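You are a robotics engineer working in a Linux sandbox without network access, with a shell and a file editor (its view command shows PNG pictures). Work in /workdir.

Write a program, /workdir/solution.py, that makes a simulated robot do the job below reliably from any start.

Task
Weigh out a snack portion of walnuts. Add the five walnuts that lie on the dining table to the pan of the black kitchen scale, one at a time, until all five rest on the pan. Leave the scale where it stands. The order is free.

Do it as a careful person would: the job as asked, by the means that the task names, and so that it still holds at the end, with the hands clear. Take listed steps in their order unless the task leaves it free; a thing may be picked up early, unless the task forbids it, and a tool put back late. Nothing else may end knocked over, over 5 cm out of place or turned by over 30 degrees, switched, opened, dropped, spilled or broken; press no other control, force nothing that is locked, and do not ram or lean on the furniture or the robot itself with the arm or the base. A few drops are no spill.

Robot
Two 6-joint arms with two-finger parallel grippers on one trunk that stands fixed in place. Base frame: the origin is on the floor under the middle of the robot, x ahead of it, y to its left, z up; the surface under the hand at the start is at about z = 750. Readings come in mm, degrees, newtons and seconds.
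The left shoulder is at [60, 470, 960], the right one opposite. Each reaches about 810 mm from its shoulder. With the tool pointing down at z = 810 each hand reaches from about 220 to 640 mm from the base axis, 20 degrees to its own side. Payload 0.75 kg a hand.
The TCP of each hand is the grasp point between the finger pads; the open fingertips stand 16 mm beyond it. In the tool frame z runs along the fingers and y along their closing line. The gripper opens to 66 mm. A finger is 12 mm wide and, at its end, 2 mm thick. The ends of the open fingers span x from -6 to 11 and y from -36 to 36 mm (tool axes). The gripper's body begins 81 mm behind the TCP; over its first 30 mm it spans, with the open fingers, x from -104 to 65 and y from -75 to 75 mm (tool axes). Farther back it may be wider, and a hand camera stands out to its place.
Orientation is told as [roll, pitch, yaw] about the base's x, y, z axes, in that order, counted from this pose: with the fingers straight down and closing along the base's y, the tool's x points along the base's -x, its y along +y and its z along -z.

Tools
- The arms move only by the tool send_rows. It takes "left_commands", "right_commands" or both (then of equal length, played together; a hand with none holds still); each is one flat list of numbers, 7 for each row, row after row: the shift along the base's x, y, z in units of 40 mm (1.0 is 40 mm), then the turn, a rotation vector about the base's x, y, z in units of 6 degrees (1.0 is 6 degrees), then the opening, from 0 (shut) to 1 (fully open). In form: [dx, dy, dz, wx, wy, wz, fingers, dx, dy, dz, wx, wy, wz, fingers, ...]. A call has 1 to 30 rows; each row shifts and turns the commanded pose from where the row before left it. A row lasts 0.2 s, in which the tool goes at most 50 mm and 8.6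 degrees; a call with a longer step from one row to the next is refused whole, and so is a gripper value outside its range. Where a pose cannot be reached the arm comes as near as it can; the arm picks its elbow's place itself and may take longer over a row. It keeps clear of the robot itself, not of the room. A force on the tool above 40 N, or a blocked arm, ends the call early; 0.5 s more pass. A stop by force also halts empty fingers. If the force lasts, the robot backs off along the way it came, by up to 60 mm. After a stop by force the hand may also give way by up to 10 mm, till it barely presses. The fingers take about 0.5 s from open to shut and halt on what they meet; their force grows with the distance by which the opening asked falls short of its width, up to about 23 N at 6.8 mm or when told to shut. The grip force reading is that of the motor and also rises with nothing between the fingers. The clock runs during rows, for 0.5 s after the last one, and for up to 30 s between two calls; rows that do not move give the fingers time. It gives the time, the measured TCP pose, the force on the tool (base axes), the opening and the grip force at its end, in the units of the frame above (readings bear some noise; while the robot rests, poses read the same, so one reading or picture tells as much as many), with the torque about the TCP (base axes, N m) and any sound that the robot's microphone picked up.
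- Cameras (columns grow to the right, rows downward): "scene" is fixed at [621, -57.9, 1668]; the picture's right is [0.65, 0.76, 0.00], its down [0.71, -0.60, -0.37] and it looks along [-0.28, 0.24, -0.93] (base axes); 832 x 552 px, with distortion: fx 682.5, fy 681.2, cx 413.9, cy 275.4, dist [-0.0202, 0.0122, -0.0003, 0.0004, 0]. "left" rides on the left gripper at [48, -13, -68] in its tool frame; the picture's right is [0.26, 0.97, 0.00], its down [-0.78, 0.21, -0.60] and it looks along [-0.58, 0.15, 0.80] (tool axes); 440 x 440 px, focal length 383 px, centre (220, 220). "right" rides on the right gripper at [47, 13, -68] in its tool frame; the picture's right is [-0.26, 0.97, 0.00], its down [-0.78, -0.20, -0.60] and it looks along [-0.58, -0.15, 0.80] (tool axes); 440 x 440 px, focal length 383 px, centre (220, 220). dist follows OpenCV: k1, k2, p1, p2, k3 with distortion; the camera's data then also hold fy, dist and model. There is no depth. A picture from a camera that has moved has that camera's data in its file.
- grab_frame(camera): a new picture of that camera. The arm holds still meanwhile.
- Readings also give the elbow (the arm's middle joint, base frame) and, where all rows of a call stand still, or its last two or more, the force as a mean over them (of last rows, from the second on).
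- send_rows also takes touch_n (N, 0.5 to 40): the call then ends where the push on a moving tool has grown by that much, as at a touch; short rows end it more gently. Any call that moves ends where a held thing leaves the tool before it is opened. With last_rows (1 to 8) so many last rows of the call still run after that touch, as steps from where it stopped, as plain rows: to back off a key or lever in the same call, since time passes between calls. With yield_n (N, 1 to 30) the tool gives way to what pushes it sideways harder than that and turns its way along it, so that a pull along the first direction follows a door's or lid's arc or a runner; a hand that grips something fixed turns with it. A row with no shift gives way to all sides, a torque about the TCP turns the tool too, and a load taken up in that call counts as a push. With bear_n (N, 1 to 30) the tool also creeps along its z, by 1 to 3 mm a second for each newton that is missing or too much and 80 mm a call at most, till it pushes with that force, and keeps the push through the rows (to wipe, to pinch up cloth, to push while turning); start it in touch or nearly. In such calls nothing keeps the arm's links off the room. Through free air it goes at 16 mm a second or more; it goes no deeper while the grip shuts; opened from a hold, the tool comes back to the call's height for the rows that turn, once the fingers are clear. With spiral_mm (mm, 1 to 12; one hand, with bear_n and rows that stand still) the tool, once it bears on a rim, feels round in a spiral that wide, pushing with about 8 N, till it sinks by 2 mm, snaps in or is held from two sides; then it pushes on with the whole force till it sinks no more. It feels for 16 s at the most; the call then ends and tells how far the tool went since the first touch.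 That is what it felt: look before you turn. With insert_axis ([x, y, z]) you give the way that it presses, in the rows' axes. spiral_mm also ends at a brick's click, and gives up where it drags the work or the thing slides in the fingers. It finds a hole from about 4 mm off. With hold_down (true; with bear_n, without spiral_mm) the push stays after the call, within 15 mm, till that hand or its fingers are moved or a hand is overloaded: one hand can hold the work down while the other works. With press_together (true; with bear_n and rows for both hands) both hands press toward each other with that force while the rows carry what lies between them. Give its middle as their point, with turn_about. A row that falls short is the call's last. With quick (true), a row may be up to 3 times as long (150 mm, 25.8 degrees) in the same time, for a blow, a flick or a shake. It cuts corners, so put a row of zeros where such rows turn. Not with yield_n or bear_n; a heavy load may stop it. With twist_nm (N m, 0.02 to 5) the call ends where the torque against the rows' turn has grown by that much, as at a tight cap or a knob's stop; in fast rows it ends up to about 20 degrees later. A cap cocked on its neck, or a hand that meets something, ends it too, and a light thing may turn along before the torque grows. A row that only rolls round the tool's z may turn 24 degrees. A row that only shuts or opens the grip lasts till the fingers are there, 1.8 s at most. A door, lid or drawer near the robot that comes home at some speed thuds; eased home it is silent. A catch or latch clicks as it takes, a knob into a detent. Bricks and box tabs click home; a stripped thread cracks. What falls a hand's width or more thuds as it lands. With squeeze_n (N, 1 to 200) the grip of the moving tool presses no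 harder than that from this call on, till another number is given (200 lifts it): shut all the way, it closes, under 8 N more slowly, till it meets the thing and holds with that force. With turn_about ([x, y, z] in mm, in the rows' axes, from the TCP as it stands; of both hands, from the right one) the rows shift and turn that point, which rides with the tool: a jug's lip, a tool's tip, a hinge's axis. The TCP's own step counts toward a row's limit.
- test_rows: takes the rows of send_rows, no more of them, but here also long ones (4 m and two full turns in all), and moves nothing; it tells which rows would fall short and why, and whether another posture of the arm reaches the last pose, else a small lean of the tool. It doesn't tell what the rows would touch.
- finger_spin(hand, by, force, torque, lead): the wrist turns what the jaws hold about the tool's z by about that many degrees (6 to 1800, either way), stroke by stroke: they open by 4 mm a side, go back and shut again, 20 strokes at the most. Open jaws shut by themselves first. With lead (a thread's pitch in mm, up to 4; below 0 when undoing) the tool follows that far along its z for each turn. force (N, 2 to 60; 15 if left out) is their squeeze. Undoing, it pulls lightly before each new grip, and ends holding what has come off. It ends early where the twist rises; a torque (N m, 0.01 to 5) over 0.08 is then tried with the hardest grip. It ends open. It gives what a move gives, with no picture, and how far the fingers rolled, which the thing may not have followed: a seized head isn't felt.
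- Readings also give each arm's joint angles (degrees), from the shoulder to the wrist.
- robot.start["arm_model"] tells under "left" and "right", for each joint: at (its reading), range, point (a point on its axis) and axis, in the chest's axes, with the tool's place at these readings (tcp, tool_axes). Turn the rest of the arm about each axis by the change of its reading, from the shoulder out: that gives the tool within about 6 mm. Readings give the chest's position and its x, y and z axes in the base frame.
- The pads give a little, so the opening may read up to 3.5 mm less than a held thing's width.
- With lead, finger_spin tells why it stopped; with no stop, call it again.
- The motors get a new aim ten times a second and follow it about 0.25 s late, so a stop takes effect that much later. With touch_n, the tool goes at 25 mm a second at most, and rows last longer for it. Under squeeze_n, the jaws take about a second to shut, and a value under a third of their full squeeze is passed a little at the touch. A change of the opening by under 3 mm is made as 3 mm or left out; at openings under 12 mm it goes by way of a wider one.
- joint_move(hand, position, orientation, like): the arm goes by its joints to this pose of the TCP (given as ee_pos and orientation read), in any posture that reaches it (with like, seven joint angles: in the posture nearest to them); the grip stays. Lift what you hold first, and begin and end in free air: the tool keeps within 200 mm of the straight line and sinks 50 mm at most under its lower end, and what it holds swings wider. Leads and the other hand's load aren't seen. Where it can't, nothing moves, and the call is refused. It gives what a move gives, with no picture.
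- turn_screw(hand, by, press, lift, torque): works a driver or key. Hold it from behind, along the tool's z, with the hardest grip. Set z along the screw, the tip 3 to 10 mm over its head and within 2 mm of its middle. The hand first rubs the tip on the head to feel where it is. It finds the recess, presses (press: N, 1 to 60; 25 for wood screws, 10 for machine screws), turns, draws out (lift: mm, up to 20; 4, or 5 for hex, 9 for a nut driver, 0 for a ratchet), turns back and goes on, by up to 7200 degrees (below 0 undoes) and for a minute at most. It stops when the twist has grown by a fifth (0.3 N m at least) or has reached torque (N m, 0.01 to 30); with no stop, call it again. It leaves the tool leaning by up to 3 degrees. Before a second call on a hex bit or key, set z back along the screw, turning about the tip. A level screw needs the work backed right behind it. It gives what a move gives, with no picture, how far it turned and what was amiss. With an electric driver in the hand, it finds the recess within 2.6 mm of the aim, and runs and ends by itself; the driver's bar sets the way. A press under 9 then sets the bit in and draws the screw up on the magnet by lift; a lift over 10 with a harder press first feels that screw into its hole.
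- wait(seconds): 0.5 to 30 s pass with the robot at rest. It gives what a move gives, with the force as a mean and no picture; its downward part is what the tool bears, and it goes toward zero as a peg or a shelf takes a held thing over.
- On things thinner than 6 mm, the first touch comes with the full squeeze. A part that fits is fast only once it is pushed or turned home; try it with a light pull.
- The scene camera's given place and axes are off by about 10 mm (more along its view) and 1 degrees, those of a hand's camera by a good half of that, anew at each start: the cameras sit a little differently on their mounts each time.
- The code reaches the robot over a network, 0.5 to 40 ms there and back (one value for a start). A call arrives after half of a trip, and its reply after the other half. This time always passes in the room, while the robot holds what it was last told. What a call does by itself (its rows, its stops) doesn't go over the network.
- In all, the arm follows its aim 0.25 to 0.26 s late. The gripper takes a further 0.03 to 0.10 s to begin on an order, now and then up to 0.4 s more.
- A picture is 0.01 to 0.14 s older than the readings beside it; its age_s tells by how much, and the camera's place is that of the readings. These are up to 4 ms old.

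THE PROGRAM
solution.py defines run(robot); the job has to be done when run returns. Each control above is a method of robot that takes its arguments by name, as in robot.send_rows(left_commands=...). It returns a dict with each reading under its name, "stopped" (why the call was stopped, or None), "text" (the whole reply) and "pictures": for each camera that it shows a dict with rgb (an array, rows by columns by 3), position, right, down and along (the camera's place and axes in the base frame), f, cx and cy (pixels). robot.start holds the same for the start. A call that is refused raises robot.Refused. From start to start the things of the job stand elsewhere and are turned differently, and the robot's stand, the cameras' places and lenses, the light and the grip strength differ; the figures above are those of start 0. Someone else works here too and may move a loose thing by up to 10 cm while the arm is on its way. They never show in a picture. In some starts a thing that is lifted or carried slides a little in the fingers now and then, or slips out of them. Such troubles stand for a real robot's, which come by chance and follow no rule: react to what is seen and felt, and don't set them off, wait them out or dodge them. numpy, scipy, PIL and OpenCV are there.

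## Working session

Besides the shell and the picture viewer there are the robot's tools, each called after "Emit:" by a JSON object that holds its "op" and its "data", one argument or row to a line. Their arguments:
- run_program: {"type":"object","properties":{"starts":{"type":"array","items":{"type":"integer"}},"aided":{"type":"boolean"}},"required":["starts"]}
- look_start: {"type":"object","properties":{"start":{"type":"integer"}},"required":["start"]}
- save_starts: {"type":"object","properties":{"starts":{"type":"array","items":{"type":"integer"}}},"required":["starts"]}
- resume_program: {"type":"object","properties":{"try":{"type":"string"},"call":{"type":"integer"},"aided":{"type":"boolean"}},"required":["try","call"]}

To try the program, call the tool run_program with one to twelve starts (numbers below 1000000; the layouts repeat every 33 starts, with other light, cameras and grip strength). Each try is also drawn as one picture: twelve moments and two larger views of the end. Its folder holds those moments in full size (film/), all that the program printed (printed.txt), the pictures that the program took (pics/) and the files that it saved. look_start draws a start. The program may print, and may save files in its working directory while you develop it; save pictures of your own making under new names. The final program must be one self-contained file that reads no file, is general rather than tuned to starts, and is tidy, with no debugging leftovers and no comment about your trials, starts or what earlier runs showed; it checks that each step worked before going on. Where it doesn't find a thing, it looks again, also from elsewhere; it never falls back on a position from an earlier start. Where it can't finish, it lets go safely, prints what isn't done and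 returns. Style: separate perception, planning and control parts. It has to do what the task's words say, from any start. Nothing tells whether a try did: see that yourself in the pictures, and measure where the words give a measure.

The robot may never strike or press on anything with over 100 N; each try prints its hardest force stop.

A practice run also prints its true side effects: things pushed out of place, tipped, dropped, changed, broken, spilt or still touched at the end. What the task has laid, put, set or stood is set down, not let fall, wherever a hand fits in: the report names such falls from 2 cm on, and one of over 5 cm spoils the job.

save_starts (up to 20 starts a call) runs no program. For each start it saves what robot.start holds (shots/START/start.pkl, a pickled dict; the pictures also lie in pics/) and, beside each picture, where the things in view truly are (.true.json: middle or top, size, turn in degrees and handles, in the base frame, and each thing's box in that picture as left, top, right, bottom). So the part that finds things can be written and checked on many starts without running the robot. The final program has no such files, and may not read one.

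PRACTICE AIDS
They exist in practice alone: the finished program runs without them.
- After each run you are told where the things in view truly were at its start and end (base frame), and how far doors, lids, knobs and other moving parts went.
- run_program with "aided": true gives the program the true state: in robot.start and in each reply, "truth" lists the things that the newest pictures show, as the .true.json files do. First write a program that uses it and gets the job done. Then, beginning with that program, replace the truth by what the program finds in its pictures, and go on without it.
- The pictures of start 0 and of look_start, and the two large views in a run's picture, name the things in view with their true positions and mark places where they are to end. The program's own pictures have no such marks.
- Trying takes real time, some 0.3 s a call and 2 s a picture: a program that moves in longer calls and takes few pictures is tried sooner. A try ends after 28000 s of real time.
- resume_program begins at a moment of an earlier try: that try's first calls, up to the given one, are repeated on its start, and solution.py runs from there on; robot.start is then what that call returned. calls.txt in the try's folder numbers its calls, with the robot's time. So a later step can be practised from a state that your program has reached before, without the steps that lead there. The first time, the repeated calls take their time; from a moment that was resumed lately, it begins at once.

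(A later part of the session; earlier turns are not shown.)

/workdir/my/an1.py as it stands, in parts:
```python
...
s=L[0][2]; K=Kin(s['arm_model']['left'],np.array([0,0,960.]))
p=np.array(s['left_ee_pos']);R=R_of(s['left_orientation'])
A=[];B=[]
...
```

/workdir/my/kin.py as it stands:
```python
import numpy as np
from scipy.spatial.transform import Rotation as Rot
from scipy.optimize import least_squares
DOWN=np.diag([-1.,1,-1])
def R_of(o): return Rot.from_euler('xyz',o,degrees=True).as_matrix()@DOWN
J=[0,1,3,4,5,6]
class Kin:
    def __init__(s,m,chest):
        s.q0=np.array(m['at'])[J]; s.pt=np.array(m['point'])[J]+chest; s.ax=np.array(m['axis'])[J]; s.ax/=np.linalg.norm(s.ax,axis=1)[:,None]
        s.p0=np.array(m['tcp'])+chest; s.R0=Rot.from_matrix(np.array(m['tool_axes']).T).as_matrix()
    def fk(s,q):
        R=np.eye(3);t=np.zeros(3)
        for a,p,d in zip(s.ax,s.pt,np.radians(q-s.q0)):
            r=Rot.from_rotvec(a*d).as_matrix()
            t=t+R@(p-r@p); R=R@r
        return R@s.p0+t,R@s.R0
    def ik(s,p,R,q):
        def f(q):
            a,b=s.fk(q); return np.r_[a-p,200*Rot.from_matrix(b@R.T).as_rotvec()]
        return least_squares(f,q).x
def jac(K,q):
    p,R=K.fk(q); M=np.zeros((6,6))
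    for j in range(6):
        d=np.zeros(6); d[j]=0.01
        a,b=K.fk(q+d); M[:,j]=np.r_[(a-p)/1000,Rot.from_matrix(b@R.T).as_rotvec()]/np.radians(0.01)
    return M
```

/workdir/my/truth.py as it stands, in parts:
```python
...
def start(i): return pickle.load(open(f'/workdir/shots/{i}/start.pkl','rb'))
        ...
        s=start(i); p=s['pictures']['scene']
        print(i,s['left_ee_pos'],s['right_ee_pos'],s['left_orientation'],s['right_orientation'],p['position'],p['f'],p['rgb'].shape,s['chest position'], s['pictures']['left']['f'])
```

```bash
cd /workdir; cat > solution.py <<'E'
import numpy as np, pickle
from scipy.spatial.transform import Rotation as Rot
LOG=[]
DOWN=np.diag([-1.,1,-1])
def R_of(o): return Rot.from_euler('xyz',o,degrees=True).as_matrix()@DOWN
def pose(yaw,lean): return Rot.from_euler('YZ'.lower(),[-lean,yaw],degrees=True).as_matrix()@DOWN
def run(robot):
    def call(name,**k):
        r=getattr(robot,name)(**k)
        LOG.append((name,k,r,{h:(c[0].copy(),c[1].copy()) for h,c in cmd.items()}))
        if r.get('stopped'): print(name,r['stopped'])
        return r
    s=robot.start
    cmd={h:[np.array(s[h+'_ee_pos']),R_of(s[h+'_orientation'])] for h in ('left','right')}
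    LOG.append(('start',{},robot.start,None))
    def go(h,p,R,g=1):
        d=np.array(p)-cmd[h][0]; w=np.degrees(Rot.from_matrix(R@cmd[h][1].T).as_rotvec())
        n=int(min(28,max(3,np.linalg.norm(d)/25,np.linalg.norm(w)/6)))
        cmd[h]=[np.array(p,float),R]
        r=call('send_rows',**{h+'_commands':(list(d/40/n)+list(w/6/n)+[g])*n+[0,0,0,0,0,0,g]*2})
        print(h,np.round(np.array(r[h+'_ee_pos'])-p,1),r[h+'_orientation'],r[h+'_joint angles'],[l for l in r['text'].split('\n') if not l.startswith(('left_','right_','chest','time'))])
    def pic(c): call('grab_frame',camera=c)
    # gripper shape
    go('right',(420,-170,900),pose(80,50))
    go('left',(420,200,900),pose(0,0)); pic('right')
    go('left',(420,200,900),pose(0,0),0.4); pic('right')
    go('left',(420,200,900),pose(-90,0)); pic('right')
    go('left',(420,200,900),pose(-90,0),0.4); pic('right')
    go('left',(420,200,900),pose(0,0))
    go('left',(420,200,900),pose(90,0)); pic('right')
    go('left',(420,200,900),pose(0,0))
    go('right',(300,-400,1050),pose(0,0))
    for p,y,l in [((300,200,1000),0,0),((300,200,900),0,0),((350,300,1000),-20,0),((330,50,950),0,0),((330,50,1000),30,0),((400,100,1000),-40,10),((480,200,1000),-60,-10),((400,300,950),-60,0),((350,350,950),-45,20),((500,350,1000),-90,0),((550,350,1000),-120,0),((350,0,950),40,0),((300,300,950),-20,0)]:
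        go('left',p,pose(y,l)); pic('left')
    go('left',(300,450,1050),pose(0,0))
    for p,y,l in [((300,-100,1000),0,0),((300,-100,900),20,0),((330,-150,1000),40,0),((330,0,950),0,0),((330,0,1000),30,10),((400,-100,1000),60,10),((480,-150,1000),80,0),((400,-150,950),60,0),((350,-50,950),45,20)]:
        go('right',p,pose(y,l)); pic('right')
    go('right',(300,-450,1050),pose(0,0))
    pic('scene')
    pickle.dump(LOG,open('log.pkl','wb'))
E
```

```text
(no output)
```

Emit:
{"op": "run_program", "data": {
  "starts": [2,35],
  "aided": true
}}

```text
start 2: the program ran to its end; ended at 86 s after 61 calls; force stops 0; side effects: none; picture: runs/004_start2/film.png
truly, at the start (base frame, mm): walnut middle [411.0, -102.0, 761.0], turned 125.0 degrees; kitchen scale pan top [518.0, 50.0, 768.0], turned -90.0 degrees; walnut middle [533.0, -100.0, 761.0], turned -122.0 degrees; walnut middle [590.0, 229.0, 761.0], turned -129.0 degrees; walnut middle [461.0, 252.0, 761.0], turned -39.0 degrees; walnut middle [362.0, 190.0, 761.0], turned 86.0 degrees; kitchen scale tare button middle [414.0, -5.0, 769.0], slid to -0.0 (shut 0.0, open 2.0); mug middle [612.0, -204.0, 798.0], turned -50.0 degrees; kitchen scale middle [500.0, 50.0, 759.0], turned -90.0 degrees; lunch box lid middle [780.0, 248.0, 804.0], turned to -0.0 degrees (shut 0.0, open 130.0); empty seltzer can middle [750.0, -250.0, 811.0], turned -90.0 degrees; lunch box middle [780.0, 250.0, 775.0], turned 0.0 degrees; salt shaker middle [750.0, 50.0, 794.0], turned -90.0 degrees
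truly, at the end (base frame, mm): walnut middle [411.0, -102.0, 761.0], turned 125.0 degrees; kitchen scale pan top [518.0, 50.0, 768.0], turned -90.0 degrees; walnut middle [533.0, -100.0, 761.0], turned -122.0 degrees; walnut middle [590.0, 229.0, 761.0], turned -129.0 degrees; walnut middle [461.0, 252.0, 761.0], turned -39.0 degrees; walnut middle [362.0, 190.0, 761.0], turned 86.0 degrees
truly, parts that move: kitchen scale tare button slides from 0 (shut) to 2 (open) mm: -0 at the start, -0 to -0 on the way, -0 at the end; lunch box lid turns from 0 (shut) to 130 (open) degrees: -0 at the start, -0 to -0 on the way, -0 at the end
 ["left joints allow a turn about the tool's z of: [140.0, -210.0]"]
left [ 2.2 -0.4  2.2] [-1.0, -19.4, -44.9] [16.0, -14.0, 0.0, 128.6, 13.4, 49.6, -36.4] ["left joints allow a turn about the tool's z of: [130.0, -210.0]"]
left [-2.1  1.   2.5] [-1.3, -1.1, -89.7] [14.6, 19.9, 0.0, 73.8, 1.4, 87.3, -75.2] ["left joints allow a turn about the tool's z of: [100.0, -250.0]"]
left [-0.7 -0.9 -0.6] [-1.2, -1.4, -119.8] [13.5, 32.2, 0.0, 54.6, 0.9, 94.8, -106.3] ["left joints allow a turn about the tool's z of: [60.0, -280.0]"]
left [0.4 0.8 0.3] [0.7, -0.9, 39.6] [58.5, 45.3, 0.0, 40.5, -0.8, 95.0, 98.1] ["left joints allow a turn about the tool's z of: [270.0, -70.0]"]
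left [ 1.2 -2.1 -0.6] [0.1, 0.6, -20.0] [35.5, -7.1, 0.0, 119.9, 0.0, 67.9, 15.4] ["left joints allow a turn about the tool's z of: [190.0, -160.0]"]
left [ 2.1 -1.1 -1.6] [-0.4, 0.8, -0.1] [4.6, -21.4, 0.0, 113.9, 0.4, 88.3, 4.5] ["left joints allow a turn about the tool's z of: [180.0, -170.0]"]
right [ 0.1 -1.5  6.1] [0.4, -0.5, -0.2] [57.0, 15.8, 0.0, 79.2, -0.2, 84.4, 57.1] ["right joints allow a turn about the tool's z of: [110.0, -230.0]"]
right [0.6 1.2 9.2] [0.6, -0.7, 19.8] [57.0, 20.5, 0.0, 91.3, 0.1, 67.4, 37.2] ["right joints allow a turn about the tool's z of: [130.0, -210.0]"]
right [ -2.4   2.7 -10.5] [0.3, 1.5, 39.9] [50.1, 13.5, 0.0, 85.8, 0.5, 82.2, 10.0] ["right joints allow a turn about the tool's z of: [160.0, -180.0]"]
right [-1.6 -1.9  4.2] [0.2, -0.3, -0.2] [60.2, 40.0, 0.0, 49.6, -0.1, 90.1, 60.3] ["right joints allow a turn about the tool's z of: [110.0, -230.0]"]
right [  1.5   2.4 -15.5] [-0.6, -8.3, 29.9] [61.9, 35.3, 0.0, 52.5, -4.9, 85.6, 32.1] ["right joints allow a turn about the tool's z of: [140.0, -200.0]"]
right [ -1.2   5.1 -11.6] [1.4, -8.3, 59.8] [46.6, 24.7, 0.0, 69.5, 3.3, 78.1, -13.7] ["right joints allow a turn about the tool's z of: [190.0, -160.0]"]
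right [-1.2  2.5  4.5] [1.4, -0.5, 79.7] [37.1, 38.9, 0.0, 41.9, 1.4, 99.8, -42.5] ["right joints allow a turn about the tool's z of: [210.0, -130.0]"]
right [ -1.4  -3.  -10.3] [1.9, 1.4, 60.0] [42.5, 24.5, 0.0, 78.8, 1.4, 78.7, -17.8] ["right joints allow a turn about the tool's z of: [190.0, -150.0]"]
right [ -0.8  -1.2 -14.6] [0.4, -18.2, 45.1] [56.6, 20.9, 0.0, 87.3, -3.9, 54.0, 13.2] ["right joints allow a turn about the tool's z of: [160.0, -190.0]"]
right [0.3 1.3 0.9] [0.8, 0.7, -0.1] [4.4, -21.8, 0.0, 113.8, 0.9, 88.8, 4.4] ["right joints allow a turn about the tool's z of: [170.0, -180.0]"]

start 35: the program ran to its end; ended at 86 s after 61 calls; force stops 0; side effects: none; picture: runs/004_start35/film.png
truly, at the start (base frame, mm): walnut middle [411.0, -102.0, 761.0], turned 125.0 degrees; kitchen scale pan top [518.0, 50.0, 768.0], turned -90.0 degrees; walnut middle [533.0, -100.0, 761.0], turned -122.0 degrees; walnut middle [590.0, 229.0, 761.0], turned -129.0 degrees; walnut middle [461.0, 252.0, 761.0], turned -39.0 degrees; walnut middle [362.0, 190.0, 761.0], turned 86.0 degrees; kitchen scale tare button middle [414.0, -5.0, 769.0], slid to -0.0 (shut 0.0, open 2.0); kitchen scale middle [500.0, 50.0, 759.0], turned -90.0 degrees; mug middle [612.0, -204.0, 798.0], turned -50.0 degrees; salt shaker middle [750.0, 50.0, 794.0], turned -90.0 degrees; empty seltzer can middle [750.0, -250.0, 811.0], turned -90.0 degrees; lunch box lid middle [780.0, 248.0, 804.0], turned to -0.0 degrees (shut 0.0, open 130.0); lunch box middle [780.0, 250.0, 775.0], turned 0.0 degrees
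truly, at the end (base frame, mm): walnut middle [411.0, -102.0, 761.0], turned 125.0 degrees; kitchen scale pan top [518.0, 50.0, 768.0], turned -90.0 degrees; walnut middle [533.0, -100.0, 761.0], turned -122.0 degrees; walnut middle [590.0, 229.0, 761.0], turned -129.0 degrees; walnut middle [461.0, 252.0, 761.0], turned -39.0 degrees; walnut middle [362.0, 190.0, 761.0], turned 86.0 degrees
truly, parts that move: kitchen scale tare button slides from 0 (shut) to 2 (open) mm: -0 at the start, -0 to -0 on the way, -0 at the end; lunch box lid turns from 0 (shut) to 130 (open) degrees: -0 at the start, -0 to -0 on the way, -0 at the end
71.6, -34.2] ["left joints allow a turn about the tool's z of: [140.0, -210.0]"]
left [ 0.3 -1.1  0.2] [-1.3, -19.3, -44.9] [16.1, -14.1, 0.0, 129.1, 13.7, 49.4, -36.6] ["left joints allow a turn about the tool's z of: [130.0, -210.0]"]
left [-0.4  0.8  1.5] [-1.2, -1.1, -89.6] [14.6, 20.1, 0.0, 73.7, 1.3, 87.1, -75.2] ["left joints allow a turn about the tool's z of: [100.0, -250.0]"]
left [-0.7 -0.8  0.7] [-1.7, -1.2, -120.1] [13.6, 32.5, 0.0, 53.8, 0.6, 95.6, -106.5] ["left joints allow a turn about the tool's z of: [60.0, -280.0]"]
left [0.4 0.4 0.6] [0.2, -1.1, 39.5] [58.7, 44.9, 0.0, 41.3, -1.0, 94.1, 98.1] ["left joints allow a turn about the tool's z of: [270.0, -70.0]"]
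left [ 0.6 -1.5  0.1] [0.0, 0.8, -20.2] [35.3, -7.2, 0.0, 119.8, 0.3, 68.3, 15.0] ["left joints allow a turn about the tool's z of: [190.0, -160.0]"]
left [ 0.4 -1.8 -1.7] [-0.4, 1.0, -0.1] [4.8, -21.6, 0.0, 114.1, 0.5, 88.5, 4.6] ["left joints allow a turn about the tool's z of: [180.0, -170.0]"]
right [ 0.9 -1.6  6. ] [0.4, -0.4, -0.1] [56.9, 15.9, 0.0, 79.2, 0.0, 84.4, 56.9] ["right joints allow a turn about the tool's z of: [110.0, -230.0]"]
right [ 2.6  0.6 11.1] [0.4, -0.6, 19.7] [56.8, 20.5, 0.0, 90.8, 0.0, 68.0, 37.1] ["right joints allow a turn about the tool's z of: [130.0, -210.0]"]
right [-0.1  2.4 -7.2] [0.5, 1.9, 40.1] [49.7, 14.0, 0.0, 84.6, 0.8, 83.3, 9.5] ["right joints allow a turn about the tool's z of: [160.0, -180.0]"]
right [1.3 0.4 4.8] [0.2, -0.4, 0.0] [60.1, 41.0, 0.0, 47.6, -0.2, 91.0, 60.0] ["right joints allow a turn about the tool's z of: [110.0, -230.0]"]
right [  2.8   2.4 -14.7] [-0.7, -8.1, 29.8] [61.8, 35.6, 0.0, 51.7, -4.8, 86.2, 32.0] ["right joints allow a turn about the tool's z of: [140.0, -200.0]"]
right [  1.1   3.2 -10.2] [1.5, -8.0, 59.7] [46.3, 24.8, 0.0, 68.9, 3.4, 78.8, -14.0] ["right joints allow a turn about the tool's z of: [190.0, -160.0]"]
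right [0.3 2.6 5.4] [1.3, -0.4, 80.0] [37.1, 39.4, 0.0, 40.9, 1.2, 100.4, -42.8] ["right joints allow a turn about the tool's z of: [210.0, -130.0]"]
right [ 1.8  0.  -8.5] [1.8, 1.7, 59.9] [42.6, 25.4, 0.0, 77.0, 1.2, 79.8, -17.6] ["right joints allow a turn about the tool's z of: [190.0, -150.0]"]
right [  1.2   0.4 -10.8] [0.7, -18.1, 45.2] [56.4, 21.2, 0.0, 86.2, -3.4, 54.9, 12.6] ["right joints allow a turn about the tool's z of: [160.0, -180.0]"]
right [2.4 3.4 0.9] [0.8, 0.8, 0.1] [4.8, -21.3, 0.0, 113.4, 0.9, 88.8, 4.6] ["right joints allow a turn about the tool's z of: [170.0, -180.0]"]
```

```bash
cd /workdir; cat > my/an2.py <<'E'
import pickle,sys,cv2; sys.path.insert(0,'my')
from kin import *
np.set_printoptions(precision=2,suppress=True,linewidth=200)
L=pickle.load(open('runs/004_start2/log.pkl','rb'))
ims=[r['pictures'][k['camera']]['rgb'][:,:,::-1] for n,k,r,c in L if n=='grab_frame' and k['camera']!='scene']
g=[cv2.resize((255*(i/255.)**0.6).astype(np.uint8),None,fx=1.4,fy=1.4) for i in ims[:5]]
cv2.imwrite('my/a.png',np.vstack([np.hstack(g[:3]),np.hstack(g[3:]+[g[0]*0])]))
g=[cv2.resize(i,None,fx=.6,fy=.6) for i in ims[5:]]+[ims[0][:264,:264]*0]*2
cv2.imwrite('my/b.png',np.vstack([np.hstack(g[k:k+6]) for k in range(0,24,6)]))
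E
python3 my/an2.py
```

```text
(no output)
```

View /workdir/my/a.png

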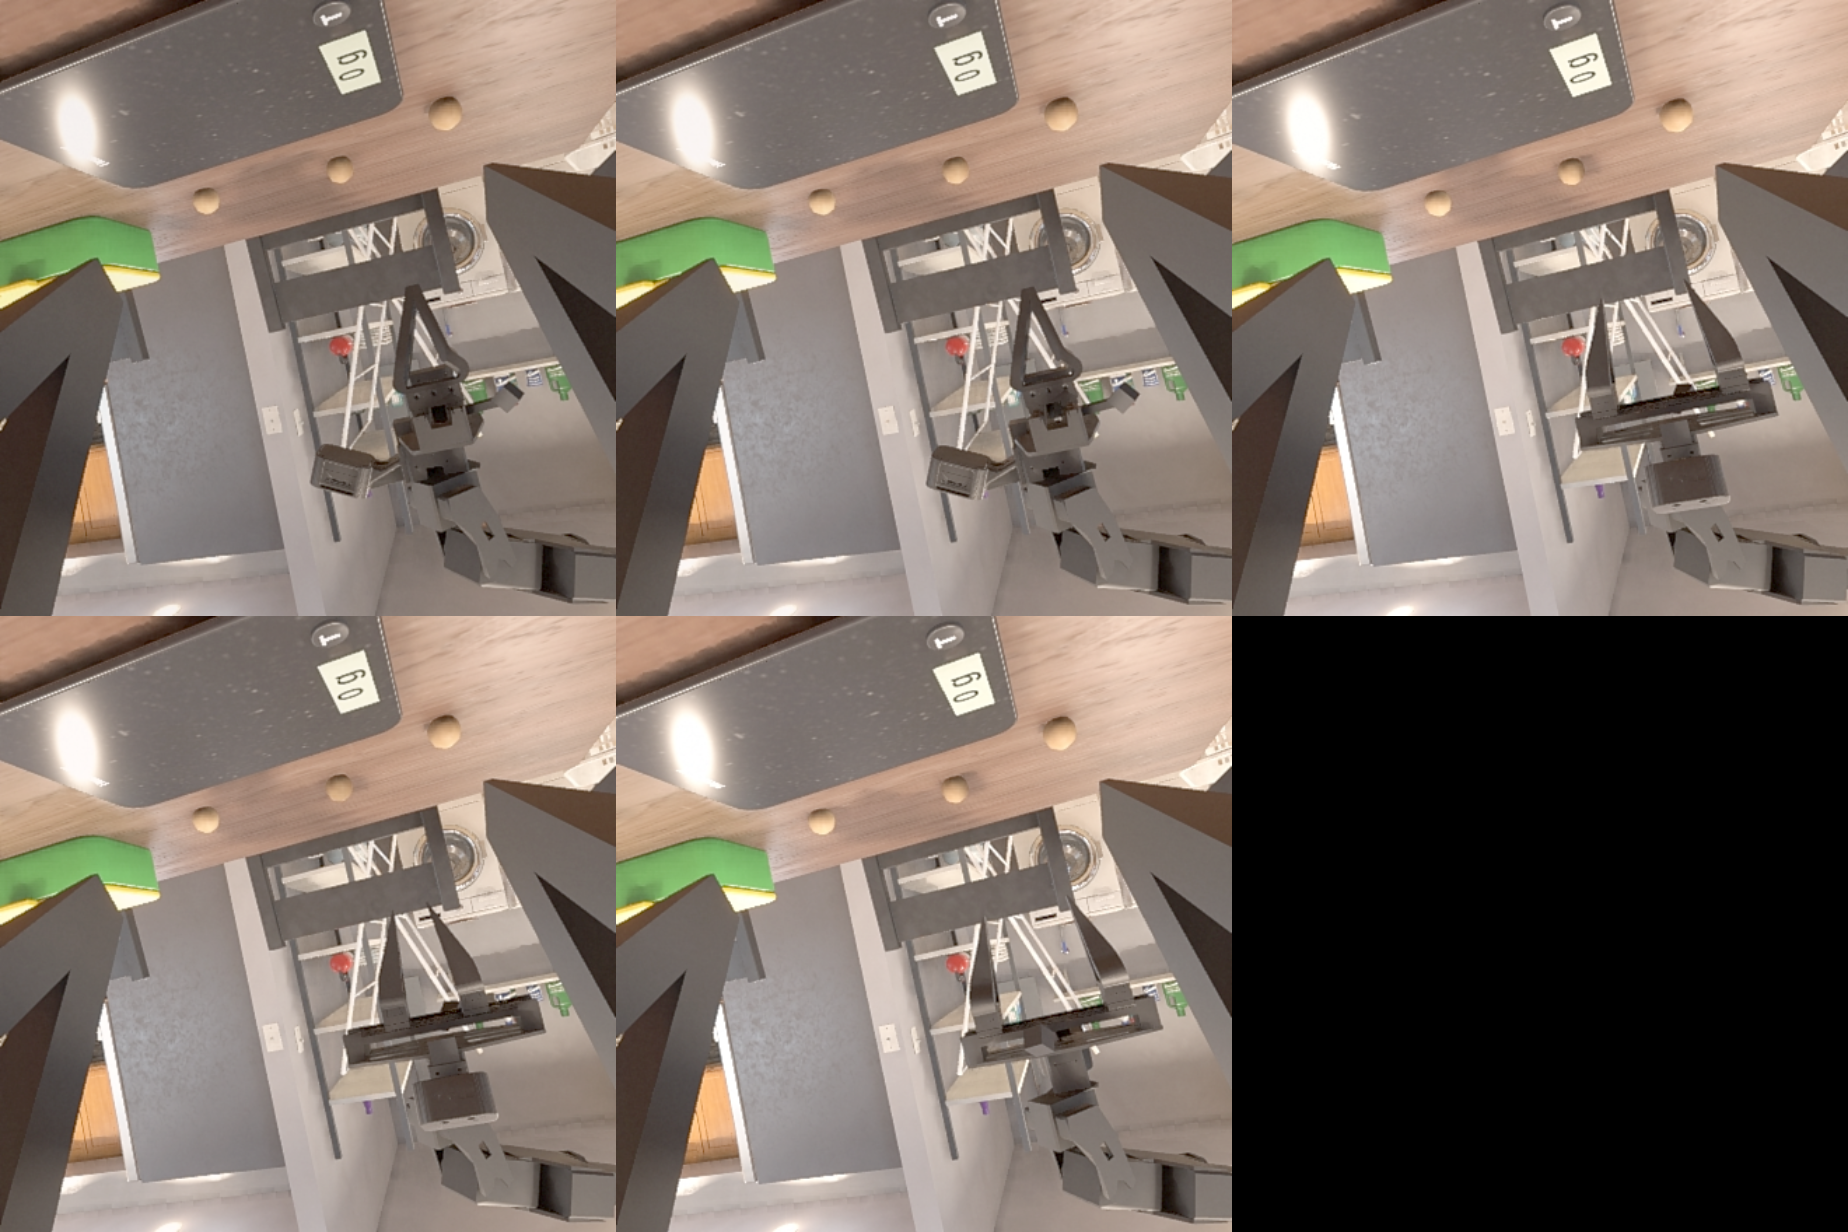

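View /workdir/my/b.png

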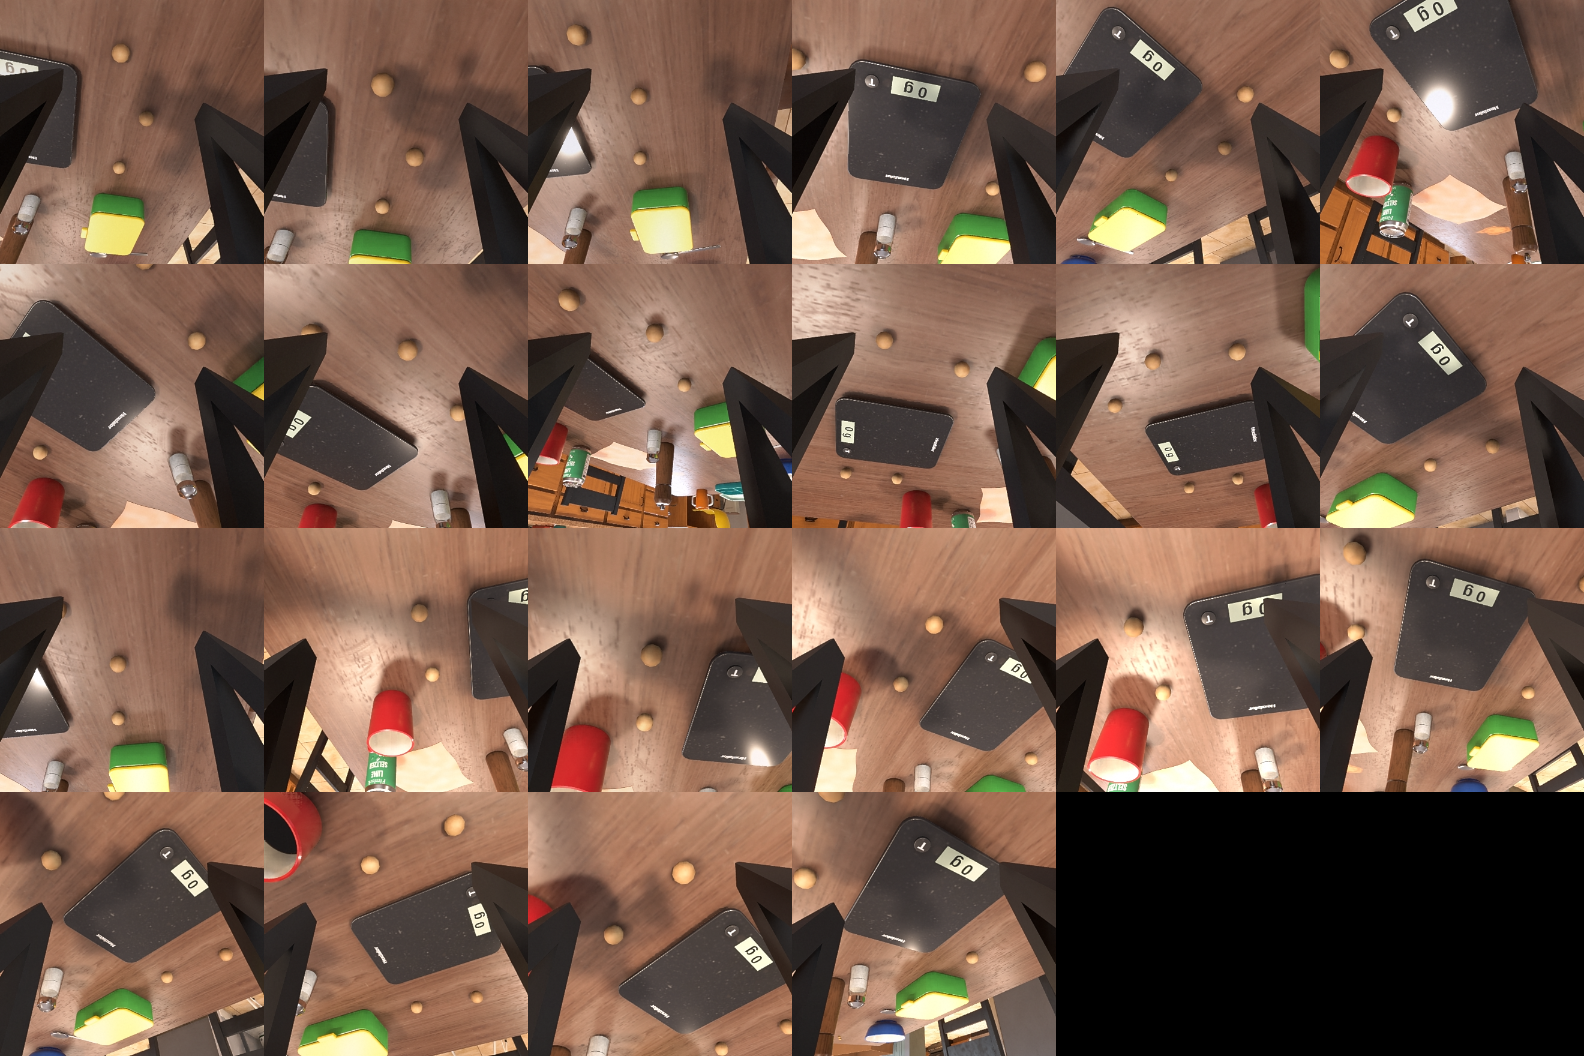

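```bash
cd /workdir; cat > my/an3.py <<'E'
import pickle,sys,cv2; sys.path.insert(0,'my')
from kin import *
L=pickle.load(open('runs/004_start2/log.pkl','rb'))
out=[];k=0
for n,a,r,c in L:
    if n=='send_rows': last=r
    if n=='grab_frame':
        P=r['pictures'][a['camera']]; p=np.array(last['left_ee_pos']);R=R_of(last['left_orientation'])
        if k in(0,2,3):
            S=3.0
            u,v=np.meshgrid(np.arange(-120,90,1/S),np.arange(-170,40,1/S))
            T=np.stack([u,0*u,v],-1) if k==0 else np.stack([0*u,u+15,v],-1)
            X=T@R.T+p-P['position']
            z=X@P['along']; mx=(P['cx']+P['f']*(X@P['right'])/z).astype('f4'); my=(P['cy']+P['f']*(X@P['down'])/z).astype('f4')
            im=cv2.remap((255*(P['rgb'][:,:,::-1]/255.)**0.6).astype('u1'),mx,my,cv2.INTER_CUBIC)
            off=0 if k==0 else 15
            for g in range(-120,100,20):
                x=int((g+120-off)*S); cv2.line(im,(x,0),(x,999),(0,200,255) if g else (0,0,255),1); cv2.putText(im,str(g),(x,12),0,.4,(255,0,0))
            for g in range(-160,40,20):
                y=int((g+170)*S); cv2.line(im,(0,y),(999,y),(0,200,255) if g else (0,0,255),1); cv2.putText(im,str(g),(0,y),0,.4,(255,0,0))
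            out.append(im)
        k+=1
        if k>4: break
cv2.imwrite('my/a.png',np.hstack(out))
E
python3 my/an3.py
```

```text
(no output)
```

View /workdir/my/a.png

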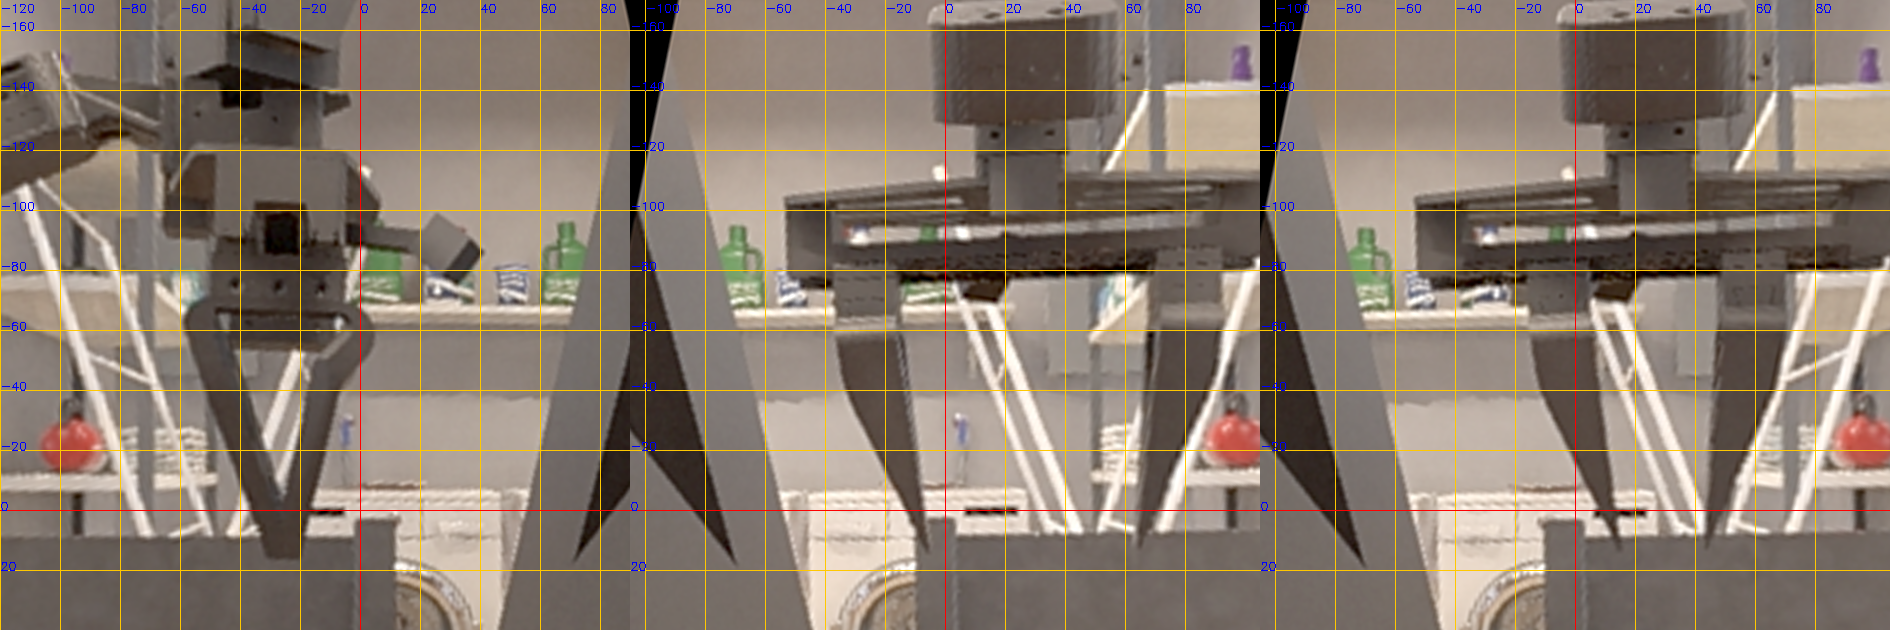

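```bash
cd /workdir; cat > my/an4.py <<'E'
import sys,cv2,json; sys.path.insert(0,'my')
from truth import *
np.set_printoptions(precision=2,suppress=True,linewidth=200)
rows=[];crops=[]
for cam in ['scene','left','right']:
  for i in range(40):
    s=start(i); im=s['pictures'][cam]['rgb'].astype('f4')
    L=np.log(cv2.GaussianBlur(im,(0,0),1)+4)
    for t in json.load(open(f'shots/{i}/pics/000_{cam}.true.json'))['things']:
        if t['name']!='walnut' or 'box' not in t: continue
        l,tp,r,b=t['box']; cx,cy,rad=(l+r)/2,(tp+b)/2,(r-l+b-tp)/4
        if min(cx,cy,im.shape[1]-cx,im.shape[0]-cy)<2*rad: continue
        Y,X=np.mgrid[:im.shape[0],:im.shape[1]]; d=np.hypot(X-cx,Y-cy)/rad
        a=np.median(L[d<.6],0); o=np.median(L[(d>1.3)&(d<2)],0)
        rows.append([cam=='scene',a[0]-a[1],a[1]-a[2],o[0]-o[1],o[1]-o[2],a[1]-o[1]])
        M=np.array([[rad/20,0,cx-2*rad],[0,rad/20,cy-2*rad]])
        c=cv2.warpAffine(s['pictures'][cam]['rgb'][:,:,::-1],M,(80,80),flags=cv2.WARP_INVERSE_MAP|cv2.INTER_CUBIC)
        Lc=np.log(cv2.GaussianBlur(c.astype('f4'),(0,0),1.5)+4); f=(Lc[...,1]-Lc[...,0])-0.8*(Lc[...,2]-Lc[...,1]); f=np.clip(80+(f-np.median(f))*500,0,255).astype('u1')
        crops.append(np.vstack([c,np.dstack([f]*3)]))
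R=np.array(rows)
for m in (1,0):
    r=R[R[:,0]==m]; print(len(r)); 
    for nm,v in [('in rg',r[:,1]),('in gb',r[:,2]),('out rg',r[:,3]),('out gb',r[:,4]),('d rg',r[:,1]-r[:,3]),('d gb',r[:,2]-r[:,4]),('dL',r[:,5])]:
        print(nm,np.percentile(v,[0,2,10,50,90,98,100]))
crops=crops[::3][:120]
cv2.imwrite('my/a.png',np.vstack([np.hstack(crops[k:k+20]) for k in range(0,len(crops)//20*20,20)]))
E
python3 my/an4.py
```

```text
200
in rg [0.16 0.18 0.2  0.27 0.32 0.34 0.37]
in gb [0.29 0.31 0.34 0.4  0.46 0.49 0.51]
out rg [0.13 0.17 0.2  0.27 0.34 0.37 0.4 ]
out gb [0.07 0.11 0.14 0.2  0.28 0.29 0.34]
d rg [-0.09 -0.07 -0.05 -0.01  0.06  0.13  0.16]
d gb [0.12 0.14 0.16 0.19 0.23 0.27 0.28]
dL [-0.25 -0.02  0.32  0.56  0.71  0.78  1.04]
164
in rg [0.04 0.14 0.18 0.24 0.3  0.34 0.37]
in gb [0.24 0.29 0.32 0.38 0.44 0.46 0.5 ]
out rg [0.09 0.14 0.21 0.27 0.33 0.35 0.5 ]
out gb [0.05 0.09 0.14 0.2  0.25 0.29 0.35]
d rg [-0.28 -0.12 -0.06 -0.03  0.03  0.08  0.15]
d gb [0.01 0.1  0.13 0.18 0.22 0.24 0.29]
dL [-0.34  0.1   0.35  0.55  0.69  0.88  0.95]
```

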